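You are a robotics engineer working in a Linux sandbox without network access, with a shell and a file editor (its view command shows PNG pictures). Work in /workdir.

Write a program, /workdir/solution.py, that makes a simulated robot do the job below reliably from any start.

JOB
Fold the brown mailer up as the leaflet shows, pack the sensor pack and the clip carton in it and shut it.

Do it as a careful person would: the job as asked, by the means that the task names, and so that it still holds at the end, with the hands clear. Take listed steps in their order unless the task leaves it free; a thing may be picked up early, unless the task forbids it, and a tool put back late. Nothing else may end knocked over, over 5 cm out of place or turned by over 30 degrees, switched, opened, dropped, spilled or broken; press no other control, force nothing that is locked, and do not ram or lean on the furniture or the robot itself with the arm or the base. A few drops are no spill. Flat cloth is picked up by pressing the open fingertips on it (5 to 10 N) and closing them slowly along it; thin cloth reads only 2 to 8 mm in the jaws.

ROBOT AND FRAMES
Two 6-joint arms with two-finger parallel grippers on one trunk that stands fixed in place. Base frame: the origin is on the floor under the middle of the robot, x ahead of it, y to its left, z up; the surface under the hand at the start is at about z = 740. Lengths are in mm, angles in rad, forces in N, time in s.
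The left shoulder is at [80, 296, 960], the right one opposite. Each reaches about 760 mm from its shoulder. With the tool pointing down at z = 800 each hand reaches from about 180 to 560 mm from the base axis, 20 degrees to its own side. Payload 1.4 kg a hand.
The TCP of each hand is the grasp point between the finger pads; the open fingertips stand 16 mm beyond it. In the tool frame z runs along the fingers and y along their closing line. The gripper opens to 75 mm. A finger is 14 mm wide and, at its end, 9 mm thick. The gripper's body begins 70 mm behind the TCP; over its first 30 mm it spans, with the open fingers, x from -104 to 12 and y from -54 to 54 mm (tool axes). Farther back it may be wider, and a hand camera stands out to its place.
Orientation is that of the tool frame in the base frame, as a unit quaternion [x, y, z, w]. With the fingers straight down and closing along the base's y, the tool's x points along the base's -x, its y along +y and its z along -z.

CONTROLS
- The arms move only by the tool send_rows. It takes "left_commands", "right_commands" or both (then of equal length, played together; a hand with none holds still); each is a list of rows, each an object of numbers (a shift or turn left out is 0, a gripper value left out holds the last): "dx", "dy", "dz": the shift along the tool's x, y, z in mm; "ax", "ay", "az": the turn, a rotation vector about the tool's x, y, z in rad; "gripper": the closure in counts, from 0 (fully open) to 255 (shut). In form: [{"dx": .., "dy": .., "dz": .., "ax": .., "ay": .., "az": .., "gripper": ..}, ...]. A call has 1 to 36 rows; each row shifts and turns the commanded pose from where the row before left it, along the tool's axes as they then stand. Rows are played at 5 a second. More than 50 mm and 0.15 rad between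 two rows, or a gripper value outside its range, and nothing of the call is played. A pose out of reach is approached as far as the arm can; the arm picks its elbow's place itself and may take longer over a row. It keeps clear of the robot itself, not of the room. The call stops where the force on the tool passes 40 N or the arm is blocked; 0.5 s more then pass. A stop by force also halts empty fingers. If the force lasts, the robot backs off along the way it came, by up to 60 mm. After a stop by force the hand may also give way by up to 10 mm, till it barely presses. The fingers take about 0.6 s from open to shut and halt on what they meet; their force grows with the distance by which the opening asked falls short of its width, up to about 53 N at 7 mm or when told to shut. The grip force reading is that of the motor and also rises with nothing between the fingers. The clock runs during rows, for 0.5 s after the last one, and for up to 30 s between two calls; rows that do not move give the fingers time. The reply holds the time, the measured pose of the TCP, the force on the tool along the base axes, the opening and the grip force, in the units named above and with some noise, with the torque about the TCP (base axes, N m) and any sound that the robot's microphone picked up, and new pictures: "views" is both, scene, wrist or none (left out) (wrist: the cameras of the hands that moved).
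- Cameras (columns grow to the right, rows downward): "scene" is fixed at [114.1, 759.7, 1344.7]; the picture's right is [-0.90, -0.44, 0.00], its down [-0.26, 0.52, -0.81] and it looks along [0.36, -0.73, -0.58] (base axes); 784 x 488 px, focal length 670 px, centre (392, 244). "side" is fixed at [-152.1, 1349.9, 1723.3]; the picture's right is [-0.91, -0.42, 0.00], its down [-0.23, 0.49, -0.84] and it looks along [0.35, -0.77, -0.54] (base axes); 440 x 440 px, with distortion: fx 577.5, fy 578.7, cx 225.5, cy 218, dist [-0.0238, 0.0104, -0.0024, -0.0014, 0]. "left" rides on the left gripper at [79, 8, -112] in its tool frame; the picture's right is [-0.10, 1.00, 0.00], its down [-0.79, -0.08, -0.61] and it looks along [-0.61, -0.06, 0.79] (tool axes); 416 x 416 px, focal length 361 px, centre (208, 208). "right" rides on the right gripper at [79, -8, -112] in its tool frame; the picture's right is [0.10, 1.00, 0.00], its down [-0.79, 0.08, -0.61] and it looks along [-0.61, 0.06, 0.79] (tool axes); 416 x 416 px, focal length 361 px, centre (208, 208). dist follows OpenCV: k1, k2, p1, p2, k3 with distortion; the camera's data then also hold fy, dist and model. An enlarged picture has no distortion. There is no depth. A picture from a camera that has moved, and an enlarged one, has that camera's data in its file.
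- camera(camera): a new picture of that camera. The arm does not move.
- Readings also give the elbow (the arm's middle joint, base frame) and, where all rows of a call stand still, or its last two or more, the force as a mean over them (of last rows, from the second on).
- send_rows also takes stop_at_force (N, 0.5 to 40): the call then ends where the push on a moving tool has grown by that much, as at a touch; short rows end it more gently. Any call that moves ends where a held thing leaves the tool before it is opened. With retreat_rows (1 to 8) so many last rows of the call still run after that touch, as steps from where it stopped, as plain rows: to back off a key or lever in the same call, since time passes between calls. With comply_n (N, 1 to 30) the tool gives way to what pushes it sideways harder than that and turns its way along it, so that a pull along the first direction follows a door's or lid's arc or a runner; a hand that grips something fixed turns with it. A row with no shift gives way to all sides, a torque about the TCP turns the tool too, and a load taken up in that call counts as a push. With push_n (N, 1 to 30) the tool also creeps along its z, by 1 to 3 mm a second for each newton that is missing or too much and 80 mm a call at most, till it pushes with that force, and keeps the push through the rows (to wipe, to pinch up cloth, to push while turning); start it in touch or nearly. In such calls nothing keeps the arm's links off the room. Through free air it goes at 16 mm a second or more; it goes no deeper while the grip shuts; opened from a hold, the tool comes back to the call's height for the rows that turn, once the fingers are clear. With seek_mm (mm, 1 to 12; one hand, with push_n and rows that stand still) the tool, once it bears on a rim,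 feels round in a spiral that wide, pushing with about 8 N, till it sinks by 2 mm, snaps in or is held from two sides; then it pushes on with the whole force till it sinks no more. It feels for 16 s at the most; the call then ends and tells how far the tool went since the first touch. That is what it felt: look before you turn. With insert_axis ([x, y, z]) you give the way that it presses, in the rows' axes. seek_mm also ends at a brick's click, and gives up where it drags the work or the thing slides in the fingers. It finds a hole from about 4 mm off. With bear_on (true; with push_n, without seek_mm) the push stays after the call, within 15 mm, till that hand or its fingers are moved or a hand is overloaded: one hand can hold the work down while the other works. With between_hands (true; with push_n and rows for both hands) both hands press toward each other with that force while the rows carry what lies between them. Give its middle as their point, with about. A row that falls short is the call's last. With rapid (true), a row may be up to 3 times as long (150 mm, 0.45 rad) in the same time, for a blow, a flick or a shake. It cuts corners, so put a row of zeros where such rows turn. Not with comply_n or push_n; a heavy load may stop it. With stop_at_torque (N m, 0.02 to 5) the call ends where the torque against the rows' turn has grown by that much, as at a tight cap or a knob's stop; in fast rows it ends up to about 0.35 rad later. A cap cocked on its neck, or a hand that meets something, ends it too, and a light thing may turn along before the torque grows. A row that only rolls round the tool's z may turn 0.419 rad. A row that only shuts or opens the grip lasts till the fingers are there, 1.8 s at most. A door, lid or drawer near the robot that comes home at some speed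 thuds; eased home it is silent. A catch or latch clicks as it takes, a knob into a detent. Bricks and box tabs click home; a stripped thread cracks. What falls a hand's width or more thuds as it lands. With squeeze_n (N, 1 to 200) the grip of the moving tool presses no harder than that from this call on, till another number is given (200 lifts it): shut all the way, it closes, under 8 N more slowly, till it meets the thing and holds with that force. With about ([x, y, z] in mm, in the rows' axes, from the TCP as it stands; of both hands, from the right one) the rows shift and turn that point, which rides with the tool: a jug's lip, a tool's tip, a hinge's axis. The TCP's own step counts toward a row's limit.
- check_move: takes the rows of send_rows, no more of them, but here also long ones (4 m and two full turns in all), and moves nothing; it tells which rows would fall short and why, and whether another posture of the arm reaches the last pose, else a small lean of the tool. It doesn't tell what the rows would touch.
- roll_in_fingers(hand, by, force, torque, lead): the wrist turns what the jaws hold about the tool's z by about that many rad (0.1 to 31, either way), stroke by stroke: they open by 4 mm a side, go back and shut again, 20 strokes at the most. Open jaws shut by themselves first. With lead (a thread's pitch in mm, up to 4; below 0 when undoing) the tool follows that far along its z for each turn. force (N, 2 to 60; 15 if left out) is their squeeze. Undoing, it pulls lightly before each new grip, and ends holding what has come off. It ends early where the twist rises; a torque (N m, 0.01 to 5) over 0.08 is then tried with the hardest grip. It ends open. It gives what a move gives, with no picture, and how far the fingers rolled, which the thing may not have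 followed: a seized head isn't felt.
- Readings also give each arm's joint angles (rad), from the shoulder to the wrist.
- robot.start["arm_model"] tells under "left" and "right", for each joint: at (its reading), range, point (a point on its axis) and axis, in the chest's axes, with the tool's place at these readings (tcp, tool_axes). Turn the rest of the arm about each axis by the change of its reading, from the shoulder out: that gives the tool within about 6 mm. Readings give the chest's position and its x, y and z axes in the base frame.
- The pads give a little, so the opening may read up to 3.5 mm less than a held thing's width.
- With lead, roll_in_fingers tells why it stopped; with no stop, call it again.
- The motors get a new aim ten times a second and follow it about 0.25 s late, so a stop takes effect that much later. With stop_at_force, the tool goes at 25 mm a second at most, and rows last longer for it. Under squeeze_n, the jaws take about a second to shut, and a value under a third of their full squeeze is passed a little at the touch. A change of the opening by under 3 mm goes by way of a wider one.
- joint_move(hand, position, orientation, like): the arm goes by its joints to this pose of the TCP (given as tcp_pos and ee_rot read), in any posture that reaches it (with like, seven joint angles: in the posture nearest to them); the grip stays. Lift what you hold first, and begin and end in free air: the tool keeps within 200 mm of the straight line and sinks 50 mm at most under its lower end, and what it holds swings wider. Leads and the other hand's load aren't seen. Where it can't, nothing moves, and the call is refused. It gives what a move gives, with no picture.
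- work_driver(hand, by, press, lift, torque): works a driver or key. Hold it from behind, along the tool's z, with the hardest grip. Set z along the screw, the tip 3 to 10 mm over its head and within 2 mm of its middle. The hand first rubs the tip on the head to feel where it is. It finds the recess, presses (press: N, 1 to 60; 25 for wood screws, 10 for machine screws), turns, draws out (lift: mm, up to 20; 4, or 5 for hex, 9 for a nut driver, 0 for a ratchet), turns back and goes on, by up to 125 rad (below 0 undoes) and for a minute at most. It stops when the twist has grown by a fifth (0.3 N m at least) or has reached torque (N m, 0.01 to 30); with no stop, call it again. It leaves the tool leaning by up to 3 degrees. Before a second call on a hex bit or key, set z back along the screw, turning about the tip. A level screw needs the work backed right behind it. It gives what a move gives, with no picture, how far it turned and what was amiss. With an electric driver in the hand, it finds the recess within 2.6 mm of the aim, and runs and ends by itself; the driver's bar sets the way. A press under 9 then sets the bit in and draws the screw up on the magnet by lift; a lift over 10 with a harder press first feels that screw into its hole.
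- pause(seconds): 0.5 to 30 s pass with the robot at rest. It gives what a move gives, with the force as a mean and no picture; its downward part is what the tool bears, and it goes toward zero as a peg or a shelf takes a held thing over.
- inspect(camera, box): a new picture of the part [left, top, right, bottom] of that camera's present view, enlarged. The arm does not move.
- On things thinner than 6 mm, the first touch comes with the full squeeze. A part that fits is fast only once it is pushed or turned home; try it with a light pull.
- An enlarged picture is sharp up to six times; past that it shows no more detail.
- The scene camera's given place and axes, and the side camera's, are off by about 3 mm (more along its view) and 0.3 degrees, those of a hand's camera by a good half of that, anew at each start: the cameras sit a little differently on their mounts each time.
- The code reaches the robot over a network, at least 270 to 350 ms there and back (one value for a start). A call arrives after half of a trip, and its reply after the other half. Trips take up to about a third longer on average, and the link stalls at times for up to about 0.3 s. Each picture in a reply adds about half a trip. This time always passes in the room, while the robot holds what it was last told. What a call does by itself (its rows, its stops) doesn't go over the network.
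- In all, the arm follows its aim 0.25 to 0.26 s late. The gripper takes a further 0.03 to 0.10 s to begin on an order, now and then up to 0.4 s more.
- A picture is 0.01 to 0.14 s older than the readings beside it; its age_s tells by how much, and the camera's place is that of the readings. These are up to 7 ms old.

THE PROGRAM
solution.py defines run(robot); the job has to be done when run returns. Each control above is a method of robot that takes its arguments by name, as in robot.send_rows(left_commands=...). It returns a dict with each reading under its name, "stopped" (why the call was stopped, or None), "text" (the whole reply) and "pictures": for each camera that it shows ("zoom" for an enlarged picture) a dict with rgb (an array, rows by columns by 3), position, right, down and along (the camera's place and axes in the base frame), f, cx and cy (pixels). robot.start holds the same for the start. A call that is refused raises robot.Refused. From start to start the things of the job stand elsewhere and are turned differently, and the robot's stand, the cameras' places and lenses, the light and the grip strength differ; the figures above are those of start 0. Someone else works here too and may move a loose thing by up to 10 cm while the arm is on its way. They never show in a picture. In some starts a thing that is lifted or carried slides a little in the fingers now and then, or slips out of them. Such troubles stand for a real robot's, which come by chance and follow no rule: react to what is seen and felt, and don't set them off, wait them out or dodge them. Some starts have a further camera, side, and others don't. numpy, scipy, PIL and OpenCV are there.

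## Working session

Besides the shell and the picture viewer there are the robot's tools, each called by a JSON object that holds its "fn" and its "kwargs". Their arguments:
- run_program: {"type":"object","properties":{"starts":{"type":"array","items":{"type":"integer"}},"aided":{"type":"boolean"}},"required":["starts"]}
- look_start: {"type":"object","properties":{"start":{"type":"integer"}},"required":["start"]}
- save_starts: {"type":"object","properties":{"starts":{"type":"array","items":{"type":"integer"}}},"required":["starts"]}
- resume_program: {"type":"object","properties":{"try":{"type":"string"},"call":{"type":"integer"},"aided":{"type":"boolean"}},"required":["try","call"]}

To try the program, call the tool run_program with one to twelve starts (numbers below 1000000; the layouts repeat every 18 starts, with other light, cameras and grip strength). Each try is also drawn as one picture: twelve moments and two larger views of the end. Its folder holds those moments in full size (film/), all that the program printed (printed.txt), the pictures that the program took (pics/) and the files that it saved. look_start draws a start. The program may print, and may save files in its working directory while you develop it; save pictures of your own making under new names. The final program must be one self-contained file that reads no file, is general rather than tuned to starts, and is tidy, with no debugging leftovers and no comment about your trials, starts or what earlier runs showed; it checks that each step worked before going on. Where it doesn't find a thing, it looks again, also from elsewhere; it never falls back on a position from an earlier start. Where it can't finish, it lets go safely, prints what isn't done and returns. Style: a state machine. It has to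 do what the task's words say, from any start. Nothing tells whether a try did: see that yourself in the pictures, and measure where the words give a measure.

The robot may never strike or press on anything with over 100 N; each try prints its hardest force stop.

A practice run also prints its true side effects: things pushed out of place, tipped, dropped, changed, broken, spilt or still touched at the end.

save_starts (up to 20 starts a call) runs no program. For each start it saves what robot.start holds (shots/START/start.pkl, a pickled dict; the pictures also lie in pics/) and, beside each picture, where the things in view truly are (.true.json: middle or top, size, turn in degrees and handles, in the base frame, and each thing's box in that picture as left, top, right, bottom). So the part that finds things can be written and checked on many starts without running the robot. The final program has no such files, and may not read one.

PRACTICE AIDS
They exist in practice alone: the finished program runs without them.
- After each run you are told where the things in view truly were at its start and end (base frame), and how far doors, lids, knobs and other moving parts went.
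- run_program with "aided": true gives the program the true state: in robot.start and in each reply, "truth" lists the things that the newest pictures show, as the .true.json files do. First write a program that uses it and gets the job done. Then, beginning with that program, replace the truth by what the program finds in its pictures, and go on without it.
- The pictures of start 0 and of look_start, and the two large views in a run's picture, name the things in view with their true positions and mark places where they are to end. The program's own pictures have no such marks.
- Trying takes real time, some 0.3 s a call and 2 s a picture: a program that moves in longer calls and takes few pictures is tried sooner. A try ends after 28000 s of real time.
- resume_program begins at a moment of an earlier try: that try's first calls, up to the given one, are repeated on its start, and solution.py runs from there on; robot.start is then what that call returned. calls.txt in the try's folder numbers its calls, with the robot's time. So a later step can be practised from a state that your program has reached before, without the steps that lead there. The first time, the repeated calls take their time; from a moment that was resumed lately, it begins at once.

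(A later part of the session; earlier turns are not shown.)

{"fn": "run_program", "kwargs": {"starts": [43,45,48,49,50,51,52,53,54,55], "aided": true}}

```text
start 43: the program ran to its end; ended at 2100 s after 734 calls; force stops 0; side effects: none; picture: runs/065_start43/film.png
truly, at the start (base frame, mm): brown mailer middle [340.0, 151.0, 741.0], turned -169.0 degrees; sensor pack middle [364.0, 351.0, 748.0], turned -118.0 degrees; brown mailer inside top [341.0, 147.0, 742.0], turned -169.0 degrees; clip carton middle [319.0, -219.0, 748.0], turned -115.0 degrees; brown mailer front wall middle [324.0, 232.0, 741.0], turned to 0.0 degrees (shut 90.0, open 0.0); brown mailer left front ear middle [429.0, 252.0, 741.0], turned to -0.0 degrees (shut 90.0, open 0.0); brown mailer right lid wing middle [275.0, -30.0, 741.0], turned to 0.0 degrees (shut 90.0, open 0.0); brown mailer right front ear middle [220.0, 210.0, 741.0], turned to -0.0 degrees (shut 90.0, open 0.0); brown mailer right back ear middle [251.0, 51.0, 741.0], turned to 0.0 degrees (shut 90.0, open 0.0); brown mailer lid middle [372.0, -9.0, 741.0], turned to -0.0 degrees (shut 90.0, open 0.0); brown mailer left outer wall middle [453.0, 174.0, 741.0], turned to -0.0 degrees (shut 90.0, open 0.0); brown mailer tuck flap middle [387.0, -86.0, 741.0], turned to -0.0 degrees (shut 90.0, open 0.0); brown mailer back wall middle [356.0, 70.0, 741.0], turned to -0.0 degrees (shut 90.0, open 0.0); brown mailer right outer wall middle [227.0, 129.0, 741.0], turned to -0.0 degrees (shut 90.0, open 0.0); brown mailer left wall top middle [484.0, 180.0, 741.0], turned to 0.0 degrees (shut 90.0, open 0.0); brown mailer right wall top middle [197.0, 123.0, 741.0], turned to -0.0 degrees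 (shut 90.0, open 0.0)
truly, at the end (base frame, mm): brown mailer middle [391.0, -11.0, 741.0], turned -92.0 degrees; brown mailer right wall top middle [389.0, -95.0, 799.0], turned to 88.0 degrees (shut 90.0, open 0.0); brown mailer right outer wall middle [389.0, -97.0, 770.0], turned to 89.5 degrees (shut 90.0, open 0.0); brown mailer right inner wall middle [389.0, -92.0, 771.0], turned to 91.3 degrees (shut 90.0, open 0.0); brown mailer left wall top middle [394.0, 73.0, 799.0], turned to 87.9 degrees (shut 90.0, open 0.0); brown mailer left outer wall middle [394.0, 75.0, 770.0], turned to 89.5 degrees (shut 90.0, open 0.0); brown mailer left inner wall middle [394.0, 70.0, 771.0], turned to 91.4 degrees (shut 90.0, open 0.0); brown mailer left lid wing middle [400.0, 67.0, 775.0], turned to 89.0 degrees (shut 90.0, open 0.0); brown mailer lid middle [398.0, -11.0, 797.0], turned to 98.0 degrees (shut 90.0, open 0.0); brown mailer front wall middle [337.0, -9.0, 770.0], turned to 87.2 degrees (shut 90.0, open 0.0); brown mailer tuck flap middle [343.0, -9.0, 769.0], turned to 80.8 degrees (shut 90.0, open 0.0); brown mailer back wall middle [448.0, -13.0, 770.0], turned to 84.2 degrees (shut 90.0, open 0.0)
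truly, parts that move: brown mailer front wall turns from 90 (shut) to 0 (open) degrees: 0 at the start, -37 to 146.2 on the way, 87.2 at the end; brown mailer left front ear turns from 90 (shut) to 0 (open) degrees: -0 at the start, -10.8 to 162.6 on the way, 89.4 at the end; brown mailer right lid wing turns from 90 (shut) to 0 (open) degrees: 0 at the start, -2.4 to 116.3 on the way, 89 at the end; brown mailer right front ear turns from 90 (shut) to 0 (open) degrees: -0 at the start, -10.8 to 162.4 on the way, 89.4 at the end; brown mailer right back ear turns from 90 (shut) to 0 (open) degrees: 0 at the start, -47.1 to 160.4 on the way, 89.4 at the end; brown mailer lid turns from 90 (shut) to 0 (open) degrees: -0 at the start, -81.3 to 98.1 on the way, 98 at the end; brown mailer left outer wall turns from 90 (shut) to 0 (open) degrees: -0 at the start, -2.3 to 90 on the way, 89.5 at the end; brown mailer tuck flap turns from 90 (shut) to 0 (open) degrees: -0 at the start, -3.4 to 109.5 on the way, 80.8 at the end
END #734 t=2098 cpu=63 real=2568..3999 | 392,-10,-92 f=87 b=84 lid=98 tuck=81 wR=89 wL=89

start 45: the program ran to its end; ended at 1991 s after 702 calls; force stops 0; side effects: none; picture: runs/065_start45/film.png
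truly, at the start (base frame, mm): brown mailer middle [396.0, -50.0, 741.0], turned -159.0 degrees; sensor pack middle [300.0, 172.0, 748.0], turned -24.0 degrees; brown mailer inside top [397.0, -54.0, 742.0], turned -159.0 degrees; clip carton middle [319.0, -425.0, 748.0], turned -141.0 degrees; brown mailer right lid wing middle [364.0, -240.0, 741.0], turned to 0.0 degrees (shut 90.0, open 0.0); brown mailer right front ear middle [266.0, -14.0, 741.0], turned to -0.0 degrees (shut 90.0, open 0.0); brown mailer right back ear middle [326.0, -165.0, 741.0], turned to 0.0 degrees (shut 90.0, open 0.0); brown mailer front wall middle [365.0, 26.0, 741.0], turned to 0.0 degrees (shut 90.0, open 0.0); brown mailer lid middle [455.0, -203.0, 741.0], turned to -0.0 degrees (shut 90.0, open 0.0); brown mailer right outer wall middle [288.0, -93.0, 741.0], turned to -0.0 degrees (shut 90.0, open 0.0); brown mailer right wall top middle [259.0, -104.0, 741.0], turned to 0.0 degrees (shut 90.0, open 0.0); brown mailer right inner wall middle [231.0, -115.0, 741.0], turned to 0.0 degrees (shut 90.0, open 0.0); brown mailer back wall middle [426.0, -127.0, 741.0], turned to -0.0 degrees (shut 90.0, open 0.0); brown mailer tuck flap middle [484.0, -276.0, 741.0], turned to -0.0 degrees (shut 90.0, open 0.0); brown mailer left front ear middle [465.0, 64.0, 741.0], turned to -0.0 degrees (shut 90.0, open 0.0); brown mailer left lid wing middle [548.0, -168.0, 741.0], turned to 0.0 degrees (shut 90.0, open 0.0)
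truly, at the end (base frame, mm): brown mailer middle [389.0, -9.0, 741.0], turned -89.0 degrees; brown mailer right wall top middle [390.0, -93.0, 799.0], turned to 88.9 degrees (shut 90.0, open 0.0); brown mailer left wall top middle [387.0, 75.0, 799.0], turned to 87.8 degrees (shut 90.0, open 0.0); brown mailer right outer wall middle [390.0, -95.0, 770.0], turned to 89.5 degrees (shut 90.0, open 0.0); brown mailer left front ear middle [357.0, 74.0, 769.0], turned to 89.5 degrees (shut 90.0, open 0.0); brown mailer right inner wall middle [390.0, -90.0, 771.0], turned to 90.4 degrees (shut 90.0, open 0.0); brown mailer left outer wall middle [387.0, 77.0, 770.0], turned to 89.5 degrees (shut 90.0, open 0.0); brown mailer left inner wall middle [387.0, 72.0, 771.0], turned to 91.5 degrees (shut 90.0, open 0.0); brown mailer left lid wing middle [394.0, 69.0, 775.0], turned to 89.0 degrees (shut 90.0, open 0.0); brown mailer front wall middle [334.0, -10.0, 770.0], turned to 88.2 degrees (shut 90.0, open 0.0); brown mailer lid middle [395.0, -9.0, 797.0], turned to 97.6 degrees (shut 90.0, open 0.0); brown mailer tuck flap middle [340.0, -10.0, 769.0], turned to 81.3 degrees (shut 90.0, open 0.0); brown mailer back wall middle [445.0, -8.0, 770.0], turned to 84.7 degrees (shut 90.0, open 0.0)
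truly, parts that move: brown mailer right lid wing turns from 90 (shut) to 0 (open) degrees: 0 at the start, -1.4 to 117.2 on the way, 89 at the end; brown mailer right front ear turns from 90 (shut) to 0 (open) degrees: -0 at the start, -12.7 to 171.5 on the way, 89.5 at the end; brown mailer right back ear turns from 90 (shut) to 0 (open) degrees: 0 at the start, -39.1 to 152.9 on the way, 89.4 at the end; brown mailer front wall turns from 90 (shut) to 0 (open) degrees: 0 at the start, -36.5 to 147.2 on the way, 88.2 at the end; brown mailer lid turns from 90 (shut) to 0 (open) degrees: -0 at the start, -80.2 to 97.6 on the way, 97.6 at the end; brown mailer right outer wall turns from 90 (shut) to 0 (open) degrees: -0 at the start, -3.3 to 90.6 on the way, 89.5 at the end; brown mailer right wall top turns from 90 (shut) to 0 (open) degrees: 0 at the start, 0 to 102.7 on the way, 88.9 at the end; brown mailer right inner wall turns from 90 (shut) to 0 (open) degrees: 0 at the start, 0 to 106.7 on the way, 90.4 at the end
END #702 t=1990 cpu=61 real=2566..3951 | 393,-5,-89 f=88 b=85 lid=98 tuck=81 wR=89 wL=89

start 48: the program ran to its end; ended at 2166 s after 761 calls; force stops 1, the hardest at 40 N; side effects: none; picture: runs/065_start48/film.png
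truly, at the start (base frame, mm): brown mailer middle [343.0, 117.0, 741.0], turned -140.0 degrees; sensor pack middle [293.0, 345.0, 748.0], turned 77.0 degrees; brown mailer inside top [346.0, 114.0, 742.0], turned -140.0 degrees; clip carton middle [546.0, -271.0, 748.0], turned -59.0 degrees; brown mailer front wall middle [291.0, 180.0, 741.0], turned to 0.0 degrees (shut 90.0, open 0.0); brown mailer left front ear middle [374.0, 247.0, 741.0], turned to -0.0 degrees (shut 90.0, open 0.0); brown mailer left outer wall middle [432.0, 190.0, 741.0], turned to -0.0 degrees (shut 90.0, open 0.0); brown mailer left wall top middle [456.0, 210.0, 741.0], turned to 0.0 degrees (shut 90.0, open 0.0); brown mailer right front ear middle [209.0, 111.0, 741.0], turned to -0.0 degrees (shut 90.0, open 0.0); brown mailer left inner wall middle [480.0, 230.0, 741.0], turned to 0.0 degrees (shut 90.0, open 0.0); brown mailer right outer wall middle [255.0, 43.0, 741.0], turned to -0.0 degrees (shut 90.0, open 0.0); brown mailer left back ear middle [477.0, 123.0, 741.0], turned to 0.0 degrees (shut 90.0, open 0.0); brown mailer back wall middle [396.0, 53.0, 741.0], turned to -0.0 degrees (shut 90.0, open 0.0); brown mailer right wall top middle [231.0, 24.0, 741.0], turned to -0.0 degrees (shut 90.0, open 0.0); brown mailer right inner wall middle [207.0, 4.0, 741.0], turned to 0.0 degrees (shut 90.0, open 0.0); brown mailer right back ear middle [312.0, -14.0, 741.0], turned to 0.0 degrees (shut 90.0, open 0.0)
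truly, at the end (base frame, mm): brown mailer middle [390.0, -5.0, 741.0], turned -89.0 degrees; brown mailer right wall top middle [391.0, -89.0, 799.0], turned to 89.6 degrees (shut 90.0, open 0.0); brown mailer left wall top middle [388.0, 79.0, 799.0], turned to 88.0 degrees (shut 90.0, open 0.0); brown mailer right outer wall middle [391.0, -91.0, 770.0], turned to 89.5 degrees (shut 90.0, open 0.0); brown mailer left front ear middle [357.0, 78.0, 769.0], turned to 89.5 degrees (shut 90.0, open 0.0); brown mailer right lid wing middle [391.0, -83.0, 775.0], turned to 89.0 degrees (shut 90.0, open 0.0); brown mailer right inner wall middle [391.0, -86.0, 771.0], turned to 89.6 degrees (shut 90.0, open 0.0); brown mailer left outer wall middle [388.0, 81.0, 770.0], turned to 89.5 degrees (shut 90.0, open 0.0); brown mailer left lid wing middle [388.0, 73.0, 775.0], turned to 89.0 degrees (shut 90.0, open 0.0); brown mailer left inner wall middle [388.0, 76.0, 771.0], turned to 91.2 degrees (shut 90.0, open 0.0); brown mailer lid middle [390.0, -5.0, 797.0], turned to 91.3 degrees (shut 90.0, open 0.0); brown mailer front wall middle [335.0, -6.0, 770.0], turned to 88.0 degrees (shut 90.0, open 0.0); brown mailer tuck flap middle [338.0, -6.0, 769.0], turned to 88.2 degrees (shut 90.0, open 0.0); brown mailer back wall middle [443.0, -4.0, 770.0], turned to 91.0 degrees (shut 90.0, open 0.0)
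truly, parts that move: brown mailer front wall turns from 90 (shut) to 0 (open) degrees: 0 at the start, -38.1 to 146.8 on the way, 88 at the end; brown mailer left front ear turns from 90 (shut) to 0 (open) degrees: -0 at the start, -11.8 to 168.8 on the way, 89.5 at the end; brown mailer left outer wall turns from 90 (shut) to 0 (open) degrees: -0 at the start, -2.4 to 90.4 on the way, 89.5 at the end; brown mailer left wall top turns from 90 (shut) to 0 (open) degrees: 0 at the start, 0 to 102.8 on the way, 88 at the end; brown mailer right front ear turns from 90 (shut) to 0 (open) degrees: -0 at the start, -11.8 to 166.1 on the way, 89.5 at the end; brown mailer left inner wall turns from 90 (shut) to 0 (open) degrees: 0 at the start, 0 to 106.7 on the way, 91.2 at the end; brown mailer right outer wall turns from 90 (shut) to 0 (open) degrees: -0 at the start, -3 to 90.6 on the way, 89.5 at the end; brown mailer left back ear turns from 90 (shut) to 0 (open) degrees: 0 at the start, -37.8 to 155.4 on the way, 89.5 at the end
END #761 t=2165 cpu=65 real=2585..4049 | 393,-4,-89 f=88 b=91 lid=91 tuck=88 wR=89 wL=89

start 49: the program ran to its end; ended at 2306 s after 815 calls; force stops 0; side effects: none; picture: runs/065_start49/film.png
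truly, at the start (base frame, mm): brown mailer middle [481.0, -60.0, 741.0], turned 11.0 degrees; sensor pack middle [446.0, 373.0, 748.0], turned -16.0 degrees; brown mailer inside top [481.0, -56.0, 742.0], turned 11.0 degrees; clip carton middle [400.0, -306.0, 748.0], turned -127.0 degrees; brown mailer left front ear middle [393.0, -160.0, 741.0], turned to -0.0 degrees (shut 90.0, open 0.0); brown mailer left outer wall middle [369.0, -82.0, 741.0], turned to -0.0 degrees (shut 90.0, open 0.0); brown mailer left wall top middle [338.0, -88.0, 741.0], turned to -0.0 degrees (shut 90.0, open 0.0); brown mailer left inner wall middle [308.0, -94.0, 741.0], turned to -0.0 degrees (shut 90.0, open 0.0); brown mailer front wall middle [498.0, -140.0, 741.0], turned to 0.0 degrees (shut 90.0, open 0.0); brown mailer left lid wing middle [352.0, 83.0, 741.0], turned to 0.0 degrees (shut 90.0, open 0.0); brown mailer left back ear middle [361.0, -1.0, 741.0], turned to 0.0 degrees (shut 90.0, open 0.0); brown mailer lid middle [449.0, 101.0, 741.0], turned to -0.0 degrees (shut 90.0, open 0.0); brown mailer tuck flap middle [434.0, 178.0, 741.0], turned to -0.0 degrees (shut 90.0, open 0.0); brown mailer back wall middle [465.0, 21.0, 741.0], turned to -0.0 degrees (shut 90.0, open 0.0); brown mailer right front ear middle [602.0, -118.0, 741.0], turned to -0.0 degrees (shut 90.0, open 0.0); brown mailer right outer wall middle [594.0, -37.0, 741.0], turned to -0.0 degrees (shut 90.0, open 0.0)
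truly, at the end (base frame, mm): brown mailer middle [393.0, -6.0, 741.0], turned -93.0 degrees; brown mailer right wall top middle [389.0, -90.0, 799.0], turned to 89.0 degrees (shut 90.0, open 0.0); brown mailer left wall top middle [396.0, 78.0, 799.0], turned to 87.8 degrees (shut 90.0, open 0.0); brown mailer right outer wall middle [389.0, -92.0, 770.0], turned to 89.5 degrees (shut 90.0, open 0.0); brown mailer right inner wall middle [389.0, -87.0, 771.0], turned to 90.3 degrees (shut 90.0, open 0.0); brown mailer left outer wall middle [396.0, 80.0, 770.0], turned to 89.5 degrees (shut 90.0, open 0.0); brown mailer left inner wall middle [396.0, 75.0, 771.0], turned to 91.5 degrees (shut 90.0, open 0.0); brown mailer lid middle [400.0, -6.0, 797.0], turned to 98.0 degrees (shut 90.0, open 0.0); brown mailer front wall middle [338.0, -3.0, 770.0], turned to 88.3 degrees (shut 90.0, open 0.0); brown mailer tuck flap middle [344.0, -4.0, 769.0], turned to 80.9 degrees (shut 90.0, open 0.0); brown mailer back wall middle [449.0, -8.0, 770.0], turned to 84.2 degrees (shut 90.0, open 0.0)
truly, parts that move: brown mailer left front ear turns from 90 (shut) to 0 (open) degrees: -0 at the start, -12.9 to 167.6 on the way, 89.5 at the end; brown mailer left outer wall turns from 90 (shut) to 0 (open) degrees: -0 at the start, -3.5 to 90.5 on the way, 89.5 at the end; brown mailer left wall top turns from 90 (shut) to 0 (open) degrees: -0 at the start, -0.1 to 102.8 on the way, 87.8 at the end; brown mailer left inner wall turns from 90 (shut) to 0 (open) degrees: -0 at the start, -0 to 107.1 on the way, 91.5 at the end; brown mailer front wall turns from 90 (shut) to 0 (open) degrees: 0 at the start, -36.4 to 147.3 on the way, 88.3 at the end; brown mailer left lid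 wing turns from 90 (shut) to 0 (open) degrees: 0 at the start, -2.4 to 113.7 on the way, 89 at the end; brown mailer left back ear turns from 90 (shut) to 0 (open) degrees: 0 at the start, -18.3 to 156.6 on the way, 89.4 at the end; brown mailer lid turns from 90 (shut) to 0 (open) degrees: -0 at the start, -79.9 to 98 on the way, 98 at the end
END #815 t=2305 cpu=92 real=2586..4175 | 393,-3,-93 f=88 b=84 lid=98 tuck=81 wR=89 wL=89

start 50: the program ran to its end; ended at 2006 s after 734 calls; force stops 0; side effects: none; picture: runs/065_start50/film.png
truly, at the start (base frame, mm): brown mailer middle [503.0, 77.0, 741.0], turned -158.0 degrees; sensor pack middle [426.0, 360.0, 748.0], turned -101.0 degrees; brown mailer inside top [504.0, 73.0, 742.0], turned -158.0 degrees; clip carton middle [430.0, -294.0, 748.0], turned 168.0 degrees; brown mailer right inner wall middle [339.0, 10.0, 741.0], turned to 0.0 degrees (shut 90.0, open 0.0); brown mailer right wall top middle [367.0, 22.0, 741.0], turned to 0.0 degrees (shut 90.0, open 0.0); brown mailer right back ear middle [434.0, -38.0, 741.0], turned to 0.0 degrees (shut 90.0, open 0.0); brown mailer right outer wall middle [396.0, 34.0, 741.0], turned to -0.0 degrees (shut 90.0, open 0.0); brown mailer right lid wing middle [473.0, -114.0, 741.0], turned to 0.0 degrees (shut 90.0, open 0.0); brown mailer right front ear middle [374.0, 112.0, 741.0], turned to -0.0 degrees (shut 90.0, open 0.0); brown mailer back wall middle [534.0, 0.0, 741.0], turned to -0.0 degrees (shut 90.0, open 0.0); brown mailer lid middle [564.0, -76.0, 741.0], turned to -0.0 degrees (shut 90.0, open 0.0); brown mailer front wall middle [472.0, 153.0, 741.0], turned to 0.0 degrees (shut 90.0, open 0.0); brown mailer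 tuck flap middle [593.0, -148.0, 741.0], turned to -0.0 degrees (shut 90.0, open 0.0); brown mailer left back ear middle [632.0, 41.0, 741.0], turned to 0.0 degrees (shut 90.0, open 0.0); brown mailer left lid wing middle [657.0, -40.0, 741.0], turned to 0.0 degrees (shut 90.0, open 0.0)
truly, at the end (base frame, mm): brown mailer middle [392.0, -4.0, 741.0], turned -93.0 degrees; brown mailer right wall top middle [388.0, -87.0, 799.0], turned to 88.6 degrees (shut 90.0, open 0.0); brown mailer left wall top middle [397.0, 80.0, 799.0], turned to 88.6 degrees (shut 90.0, open 0.0); brown mailer right outer wall middle [388.0, -90.0, 770.0], turned to 89.5 degrees (shut 90.0, open 0.0); brown mailer right inner wall middle [388.0, -85.0, 771.0], turned to 90.7 degrees (shut 90.0, open 0.0); brown mailer right lid wing middle [394.0, -82.0, 775.0], turned to 89.0 degrees (shut 90.0, open 0.0); brown mailer left outer wall middle [397.0, 82.0, 770.0], turned to 89.5 degrees (shut 90.0, open 0.0); brown mailer left inner wall middle [397.0, 77.0, 771.0], turned to 90.7 degrees (shut 90.0, open 0.0); brown mailer lid middle [399.0, -4.0, 797.0], turned to 98.0 degrees (shut 90.0, open 0.0); brown mailer front wall middle [338.0, -1.0, 770.0], turned to 87.8 degrees (shut 90.0, open 0.0); brown mailer tuck flap middle [344.0, -1.0, 769.0], turned to 80.9 degrees (shut 90.0, open 0.0); brown mailer back wall middle [449.0, -7.0, 770.0], turned to 84.3 degrees (shut 90.0, open 0.0)
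truly, parts that move: brown mailer right inner wall turns from 90 (shut) to 0 (open) degrees: 0 at the start, 0 to 107.1 on the way, 90.7 at the end; brown mailer right wall top turns from 90 (shut) to 0 (open) degrees: 0 at the start, 0 to 102.7 on the way, 88.6 at the end; brown mailer right back ear turns from 90 (shut) to 0 (open) degrees: 0 at the start, -34.9 to 158.5 on the way, 89.4 at the end; brown mailer right outer wall turns from 90 (shut) to 0 (open) degrees: -0 at the start, -3 to 90.5 on the way, 89.5 at the end; brown mailer right lid wing turns from 90 (shut) to 0 (open) degrees: 0 at the start, -1.4 to 115.3 on the way, 89 at the end; brown mailer right front ear turns from 90 (shut) to 0 (open) degrees: -0 at the start, -12.4 to 162.2 on the way, 89.5 at the end; brown mailer back wall turns from 90 (shut) to 0 (open) degrees: -0 at the start, -0 to 151.7 on the way, 84.3 at the end; brown mailer lid turns from 90 (shut) to 0 (open) degrees: -0 at the start, -81.3 to 98 on the way, 98 at the end
END #734 t=2005 cpu=62 real=2589..3981 | 389,-7,-93 f=88 b=84 lid=98 tuck=81 wR=89 wL=89

start 51: the program ran to its end; ended at 1847 s after 696 calls; force stops 1, the hardest at 40 N; side effects: none; picture: runs/065_start51/film.png
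truly, at the start (base frame, mm): brown mailer middle [326.0, 162.0, 741.0], turned -106.0 degrees; sensor pack middle [505.0, 366.0, 748.0], turned -17.0 degrees; brown mailer inside top [330.0, 161.0, 742.0], turned -106.0 degrees; clip carton middle [350.0, -263.0, 748.0], turned -56.0 degrees; brown mailer left inner wall middle [375.0, 332.0, 741.0], turned to 0.0 degrees (shut 90.0, open 0.0); brown mailer left front ear middle [278.0, 287.0, 741.0], turned to -0.0 degrees (shut 90.0, open 0.0); brown mailer left wall top middle [366.0, 302.0, 741.0], turned to 0.0 degrees (shut 90.0, open 0.0); brown mailer left outer wall middle [358.0, 272.0, 741.0], turned to -0.0 degrees (shut 90.0, open 0.0); brown mailer left back ear middle [433.0, 242.0, 741.0], turned to 0.0 degrees (shut 90.0, open 0.0)
truly, at the end (base frame, mm): brown mailer middle [424.0, -4.0, 741.0], turned -92.0 degrees; sensor pack middle [496.0, 462.0, 748.0], turned 1.0 degrees; brown mailer inside top [428.0, -4.0, 742.0], turned -92.0 degrees; clip carton middle [416.0, -407.0, 748.0], turned 1.0 degrees; brown mailer right inner wall middle [419.0, -129.0, 783.0], turned to 56.5 degrees (shut 90.0, open 0.0); brown mailer left inner wall middle [429.0, 173.0, 742.0], turned to -0.0 degrees (shut 90.0, open 0.0); brown mailer right wall top middle [419.0, -146.0, 758.0], turned to 58.1 degrees (shut 90.0, open 0.0); brown mailer left wall top middle [428.0, 142.0, 742.0], turned to 0.5 degrees (shut 90.0, open 0.0); brown mailer right outer wall middle [420.0, -118.0, 749.0], turned to 15.1 degrees (shut 90.0, open 0.0); brown mailer right front ear middle [389.0, -86.0, 770.0], turned to 91.5 degrees (shut 90.0, open 0.0); brown mailer left front ear middle [394.0, 77.0, 770.0], turned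 to 99.0 degrees (shut 90.0, open 0.0); brown mailer left outer wall middle [427.0, 111.0, 741.0], turned to 0.8 degrees (shut 90.0, open 0.0); brown mailer right lid wing middle [524.0, -107.0, 830.0], turned to -1.2 degrees (shut 90.0, open 0.0); brown mailer right back ear middle [454.0, -87.0, 771.0], turned to 93.0 degrees (shut 90.0, open 0.0); brown mailer left back ear middle [460.0, 79.0, 771.0], turned to 88.9 degrees (shut 90.0, open 0.0); brown mailer left lid wing middle [531.0, 92.0, 830.0], turned to -1.4 degrees (shut 90.0, open 0.0)
truly, parts that move: brown mailer left inner wall turns from 90 (shut) to 0 (open) degrees: 0 at the start, 0 to 0 on the way, -0 at the end; brown mailer left front ear turns from 90 (shut) to 0 (open) degrees: -0 at the start, -8.4 to 166.9 on the way, 99 at the end; brown mailer left wall top turns from 90 (shut) to 0 (open) degrees: 0 at the start, 0 to 1.2 on the way, 0.5 at the end; brown mailer left outer wall turns from 90 (shut) to 0 (open) degrees: -0 at the start, -2.6 to 0.8 on the way, 0.8 at the end; brown mailer left back ear turns from 90 (shut) to 0 (open) degrees: 0 at the start, -36.1 to 159.6 on the way, 88.9 at the end; brown mailer front wall turns from 90 (shut) to 0 (open) degrees: 0 at the start, -35.8 to 145 on the way, 86 at the end; brown mailer back wall turns from 90 (shut) to 0 (open) degrees: -0 at the start, -0.1 to 152 on the way, 82.9 at the end; brown mailer left lid wing turns from 90 (shut) to 0 (open) degrees: 0 at the start, -3.4 to 0.2 on the way, -1.4 at the end
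END #696 t=1846 cpu=57 real=2607..3861 | 420,-5,-92 f=86 b=83 lid=-46 feR=92 beR=93 oR=15 tR=58 iR=56 feL=99 beL=89

start 52: the program ran to its end; ended at 2158 s after 758 calls; force stops 0; side effects: none; picture: runs/065_start52/film.png
truly, at the start (base frame, mm): brown mailer middle [325.0, 67.0, 741.0], turned -59.0 degrees; sensor pack middle [532.0, 208.0, 750.0], turned -51.0 degrees; brown mailer inside top [328.0, 69.0, 742.0], turned -59.0 degrees; clip carton middle [479.0, -207.0, 748.0], turned -144.0 degrees; brown mailer left lid wing middle [414.0, 238.0, 741.0], turned to 0.0 degrees (shut 90.0, open 0.0); brown mailer left inner wall middle [232.0, 218.0, 741.0], turned to 0.0 degrees (shut 90.0, open 0.0); brown mailer left back ear middle [338.0, 201.0, 741.0], turned to 0.0 degrees (shut 90.0, open 0.0); brown mailer left wall top middle [248.0, 192.0, 741.0], turned to 0.0 degrees (shut 90.0, open 0.0); brown mailer left outer wall middle [265.0, 165.0, 741.0], turned to 0.0 degrees (shut 90.0, open 0.0); brown mailer right front ear middle [311.0, -66.0, 741.0], turned to -0.0 degrees (shut 90.0, open 0.0)
truly, at the end (base frame, mm): brown mailer middle [388.0, 5.0, 741.0], turned -90.0 degrees; brown mailer left wall top middle [388.0, 89.0, 799.0], turned to 88.4 degrees (shut 90.0, open 0.0); brown mailer right wall top middle [389.0, -78.0, 799.0], turned to 87.8 degrees (shut 90.0, open 0.0); brown mailer left outer wall middle [388.0, 91.0, 770.0], turned to 89.5 degrees (shut 90.0, open 0.0); brown mailer right outer wall middle [389.0, -81.0, 770.0], turned to 89.5 degrees (shut 90.0, open 0.0); brown mailer left lid wing middle [387.0, 83.0, 775.0], turned to 89.0 degrees (shut 90.0, open 0.0); brown mailer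 left inner wall middle [388.0, 86.0, 771.0], turned to 90.8 degrees (shut 90.0, open 0.0); brown mailer right lid wing middle [388.0, -73.0, 775.0], turned to 89.0 degrees (shut 90.0, open 0.0); brown mailer right inner wall middle [389.0, -76.0, 771.0], turned to 91.4 degrees (shut 90.0, open 0.0); brown mailer lid middle [388.0, 5.0, 797.0], turned to 90.9 degrees (shut 90.0, open 0.0); brown mailer front wall middle [334.0, 5.0, 770.0], turned to 87.2 degrees (shut 90.0, open 0.0); brown mailer tuck flap middle [336.0, 5.0, 769.0], turned to 88.6 degrees (shut 90.0, open 0.0); brown mailer back wall middle [441.0, 6.0, 770.0], turned to 91.3 degrees (shut 90.0, open 0.0)
truly, parts that move: brown mailer left lid wing turns from 90 (shut) to 0 (open) degrees: 0 at the start, -2.2 to 113.9 on the way, 89 at the end; brown mailer left inner wall turns from 90 (shut) to 0 (open) degrees: 0 at the start, 0 to 106.4 on the way, 90.8 at the end; brown mailer left back ear turns from 90 (shut) to 0 (open) degrees: 0 at the start, -31.3 to 156.8 on the way, 89.5 at the end; brown mailer left wall top turns from 90 (shut) to 0 (open) degrees: 0 at the start, -0.1 to 100.8 on the way, 88.4 at the end; brown mailer left outer wall turns from 90 (shut) to 0 (open) degrees: 0 at the start, -2.9 to 90.2 on the way, 89.5 at the end; brown mailer right front ear turns from 90 (shut) to 0 (open) degrees: -0 at the start, -10.7 to 152.4 on the way, 89.5 at the end; brown mailer left front ear turns from 90 (shut) to 0 (open) degrees: -0 at the start, -10.7 to 159 on the way, 89.5 at the end; brown mailer lid turns from 90 (shut) to 0 (open) degrees: -0 at the start, -80.3 to 91 on the way, 90.9 at the end
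END #758 t=2157 cpu=69 real=2564..4055 | 390,5,-90 f=87 b=91 lid=91 tuck=89 wR=89 wL=89

start 53: the program ran to its end; ended at 2082 s after 734 calls; force stops 0; side effects: none; picture: runs/065_start53/film.png
truly, at the start (base frame, mm): brown mailer middle [387.0, 68.0, 741.0], turned -149.0 degrees; sensor pack middle [382.0, 270.0, 748.0], turned -12.0 degrees; brown mailer inside top [389.0, 65.0, 742.0], turned -149.0 degrees; clip carton middle [284.0, -146.0, 748.0], turned -23.0 degrees; brown mailer right back ear middle [338.0, -56.0, 741.0], turned to 0.0 degrees (shut 90.0, open 0.0); brown mailer right lid wing middle [389.0, -124.0, 741.0], turned to 0.0 degrees (shut 90.0, open 0.0); brown mailer right wall top middle [262.0, -8.0, 741.0], turned to 0.0 degrees (shut 90.0, open 0.0); brown mailer right outer wall middle [289.0, 8.0, 741.0], turned to -0.0 degrees (shut 90.0, open 0.0); brown mailer right inner wall middle [236.0, -24.0, 741.0], turned to 0.0 degrees (shut 90.0, open 0.0); brown mailer back wall middle [430.0, -2.0, 741.0], turned to -0.0 degrees (shut 90.0, open 0.0); brown mailer lid middle [472.0, -72.0, 741.0], turned to -0.0 degrees (shut 90.0, open 0.0); brown mailer front wall middle [344.0, 138.0, 741.0], turned to 0.0 degrees (shut 90.0, open 0.0); brown mailer left front ear middle [436.0, 193.0, 741.0], turned to -0.0 degrees (shut 90.0, open 0.0); brown mailer right front ear middle [254.0, 82.0, 741.0], turned to -0.0 degrees (shut 90.0, open 0.0); brown mailer tuck flap middle [513.0, -138.0, 741.0], turned to -0.0 degrees (shut 90.0, open 0.0); brown mailer left outer wall middle [485.0, 128.0, 741.0], turned to -0.0 degrees (shut 90.0, open 0.0)
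truly, at the end (base frame, mm): brown mailer left wall top middle [393.0, 89.0, 799.0], turned to 88.2 degrees (shut 90.0, open 0.0); brown mailer right wall top middle [388.0, -79.0, 799.0], turned to 88.5 degrees (shut 90.0, open 0.0); brown mailer left outer wall middle [393.0, 91.0, 770.0], turned to 89.5 degrees (shut 90.0, open 0.0); brown mailer left lid wing middle [392.0, 83.0, 775.0], turned to 89.0 degrees (shut 90.0, open 0.0); brown mailer left inner wall middle [393.0, 86.0, 771.0], turned to 91.1 degrees (shut 90.0, open 0.0); brown mailer right outer wall middle [388.0, -81.0, 770.0], turned to 89.5 degrees (shut 90.0, open 0.0); brown mailer right lid wing middle [387.0, -73.0, 775.0], turned to 89.0 degrees (shut 90.0, open 0.0); brown mailer right inner wall middle [388.0, -76.0, 771.0], turned to 90.8 degrees (shut 90.0, open 0.0); brown mailer lid middle [390.0, 5.0, 797.0], turned to 91.0 degrees (shut 90.0, open 0.0); brown mailer front wall middle [336.0, 7.0, 770.0], turned to 87.5 degrees (shut 90.0, open 0.0); brown mailer tuck flap middle [339.0, 7.0, 769.0], turned to 88.6 degrees (shut 90.0, open 0.0); brown mailer back wall middle [443.0, 3.0, 770.0], turned to 91.3 degrees (shut 90.0, open 0.0)
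truly, parts that move: brown mailer right back ear turns from 90 (shut) to 0 (open) degrees: 0 at the start, -17.9 to 158.3 on the way, 89.5 at the end; brown mailer right lid wing turns from 90 (shut) to 0 (open) degrees: 0 at the start, -1.4 to 121.4 on the way, 89 at the end; brown mailer right wall top turns from 90 (shut) to 0 (open) degrees: 0 at the start, 0 to 103 on the way, 88.5 at the end; brown mailer right outer wall turns from 90 (shut) to 0 (open) degrees: -0 at the start, -3 to 90.7 on the way, 89.5 at the end; brown mailer right inner wall turns from 90 (shut) to 0 (open) degrees: 0 at the start, 0 to 107.8 on the way, 90.8 at the end; brown mailer back wall turns from 90 (shut) to 0 (open) degrees: -0 at the start, -0 to 152 on the way, 91.3 at the end; brown mailer lid turns from 90 (shut) to 0 (open) degrees: -0 at the start, -80.3 to 91 on the way, 91 at the end; brown mailer front wall turns from 90 (shut) to 0 (open) degrees: 0 at the start, -32.5 to 145.3 on the way, 87.5 at the end
END #734 t=2081 cpu=61 real=2605..4012 | 385,4,-91 f=88 b=91 lid=91 tuck=89 wR=89 wL=89

start 54: the program ran to its end; ended at 2285 s after 811 calls; force stops 0; side effects: none; picture: runs/065_start54/film.png
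truly, at the start (base frame, mm): brown mailer middle [487.0, 204.0, 741.0], turned -165.0 degrees; sensor pack middle [367.0, 329.0, 748.0], turned 179.0 degrees; brown mailer inside top [489.0, 200.0, 742.0], turned -165.0 degrees; clip carton middle [418.0, -138.0, 748.0], turned -17.0 degrees; brown mailer right front ear middle [363.0, 253.0, 741.0], turned to -0.0 degrees (shut 90.0, open 0.0); brown mailer right inner wall middle [317.0, 156.0, 741.0], turned to 0.0 degrees (shut 90.0, open 0.0); brown mailer right wall top middle [346.0, 165.0, 741.0], turned to 0.0 degrees (shut 90.0, open 0.0); brown mailer right lid wing middle [436.0, 18.0, 741.0], turned to 0.0 degrees (shut 90.0, open 0.0); brown mailer right back ear middle [406.0, 97.0, 741.0], turned to 0.0 degrees (shut 90.0, open 0.0); brown mailer right outer wall middle [377.0, 173.0, 741.0], turned to -0.0 degrees (shut 90.0, open 0.0); brown mailer front wall middle [466.0, 283.0, 741.0], turned to 0.0 degrees (shut 90.0, open 0.0); brown mailer lid middle [531.0, 46.0, 741.0], turned to -0.0 degrees (shut 90.0, open 0.0); brown mailer back wall middle [509.0, 124.0, 741.0], turned to -0.0 degrees (shut 90.0, open 0.0); brown mailer tuck flap middle [552.0, -30.0, 741.0], turned to -0.0 degrees (shut 90.0, open 0.0); brown mailer left front ear middle [569.0, 310.0, 741.0], turned to -0.0 degrees (shut 90.0, open 0.0); brown mailer left outer wall middle [598.0, 234.0, 741.0], turned to -0.0 degrees (shut 90.0, open 0.0)
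truly, at the end (base frame, mm): brown mailer left wall top middle [389.0, 85.0, 799.0], turned to 88.3 degrees (shut 90.0, open 0.0); brown mailer right wall top middle [388.0, -83.0, 799.0], turned to 88.5 degrees (shut 90.0, open 0.0); brown mailer left outer wall middle [389.0, 87.0, 770.0], turned to 89.5 degrees (shut 90.0, open 0.0); brown mailer left lid wing middle [388.0, 79.0, 775.0], turned to 89.0 degrees (shut 90.0, open 0.0); brown mailer left inner wall middle [389.0, 82.0, 771.0], turned to 91.0 degrees (shut 90.0, open 0.0); brown mailer right outer wall middle [388.0, -85.0, 770.0], turned to 89.5 degrees (shut 90.0, open 0.0); brown mailer right inner wall middle [388.0, -80.0, 771.0], turned to 90.8 degrees (shut 90.0, open 0.0); brown mailer lid middle [388.0, 1.0, 797.0], turned to 91.0 degrees (shut 90.0, open 0.0); brown mailer front wall middle [333.0, 1.0, 770.0], turned to 87.0 degrees (shut 90.0, open 0.0); brown mailer tuck flap middle [336.0, 1.0, 769.0], turned to 88.6 degrees (shut 90.0, open 0.0); brown mailer back wall middle [441.0, 1.0, 770.0], turned to 91.3 degrees (shut 90.0, open 0.0)
truly, parts that move: brown mailer right front ear turns from 90 (shut) to 0 (open) degrees: -0 at the start, -9.7 to 161.5 on the way, 89.5 at the end; brown mailer right inner wall turns from 90 (shut) to 0 (open) degrees: 0 at the start, 0 to 107.6 on the way, 90.8 at the end; brown mailer right wall top turns from 90 (shut) to 0 (open) degrees: 0 at the start, 0 to 102.9 on the way, 88.5 at the end; brown mailer right lid wing turns from 90 (shut) to 0 (open) degrees: 0 at the start, -1.4 to 119.3 on the way, 89 at the end; brown mailer right back ear turns from 90 (shut) to 0 (open) degrees: 0 at the start, -18.6 to 158.6 on the way, 89.5 at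 the end; brown mailer right outer wall turns from 90 (shut) to 0 (open) degrees: -0 at the start, -2.9 to 90.6 on the way, 89.5 at the end; brown mailer front wall turns from 90 (shut) to 0 (open) degrees: 0 at the start, -36.5 to 145.8 on the way, 87 at the end; brown mailer lid turns from 90 (shut) to 0 (open) degrees: -0 at the start, -80.6 to 91 on the way, 91 at the end
END #811 t=2284 cpu=66 real=2589..4165 | 389,2,-90 f=87 b=91 lid=91 tuck=89 wR=89 wL=89

start 55: the program ran to its end; ended at 2181 s after 781 calls; force stops 0; side effects: none; picture: runs/065_start55/film.png
truly, at the start (base frame, mm): brown mailer middle [537.0, -11.0, 741.0], turned 106.0 degrees; sensor pack middle [510.0, 335.0, 748.0], turned 54.0 degrees; brown mailer inside top [533.0, -12.0, 742.0], turned 106.0 degrees; clip carton middle [343.0, -330.0, 748.0], turned 5.0 degrees; brown mailer left lid wing middle [406.0, -152.0, 741.0], turned to 0.0 degrees (shut 90.0, open 0.0)
truly, at the end (base frame, mm): brown mailer middle [389.0, 4.0, 741.0], turned -91.0 degrees; brown mailer left wall top middle [391.0, 88.0, 799.0], turned to 88.0 degrees (shut 90.0, open 0.0); brown mailer right wall top middle [388.0, -79.0, 799.0], turned to 90.9 degrees (shut 90.0, open 0.0); brown mailer left outer wall middle [391.0, 90.0, 770.0], turned to 89.5 degrees (shut 90.0, open 0.0); brown mailer left lid wing middle [390.0, 82.0, 775.0], turned to 89.0 degrees (shut 90.0, open 0.0); brown mailer left inner wall middle [391.0, 85.0, 771.0], turned to 91.3 degrees (shut 90.0, open 0.0); brown mailer right outer wall middle [388.0, -82.0, 770.0], turned to 89.5 degrees (shut 90.0, open 0.0); brown mailer right inner wall middle [388.0, -77.0, 770.0], turned to 88.4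 degrees (shut 90.0, open 0.0); brown mailer lid middle [389.0, 4.0, 797.0], turned to 91.0 degrees (shut 90.0, open 0.0); brown mailer front wall middle [334.0, 5.0, 770.0], turned to 86.9 degrees (shut 90.0, open 0.0); brown mailer tuck flap middle [337.0, 5.0, 769.0], turned to 88.5 degrees (shut 90.0, open 0.0); brown mailer back wall middle [442.0, 3.0, 770.0], turned to 91.3 degrees (shut 90.0, open 0.0)
truly, parts that move: brown mailer left lid wing turns from 90 (shut) to 0 (open) degrees: 0 at the start, -2.1 to 114.3 on the way, 89 at the end; brown mailer right inner wall turns from 90 (shut) to 0 (open) degrees: 0 at the start, 0 to 108.1 on the way, 88.4 at the end; brown mailer right wall top turns from 90 (shut) to 0 (open) degrees: 0 at the start, -0.1 to 102.6 on the way, 90.9 at the end; brown mailer right back ear turns from 90 (shut) to 0 (open) degrees: 0 at the start, -42.3 to 161.2 on the way, 89.5 at the end; brown mailer right lid wing turns from 90 (shut) to 0 (open) degrees: 0 at the start, -1.6 to 118.5 on the way, 89 at the end; brown mailer right outer wall turns from 90 (shut) to 0 (open) degrees: -0 at the start, -3.1 to 90.9 on the way, 89.5 at the end; brown mailer right front ear turns from 90 (shut) to 0 (open) degrees: -0 at the start, -7.9 to 165.5 on the way, 89.5 at the end; brown mailer tuck flap turns from 90 (shut) to 0 (open) degrees: -0 at the start, -5.4 to 115.5 on the way, 88.5 at the end
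END #781 t=2180 cpu=64 real=2567..4060 | 390,6,-91 f=87 b=91 lid=91 tuck=88 wR=89 wL=89
```

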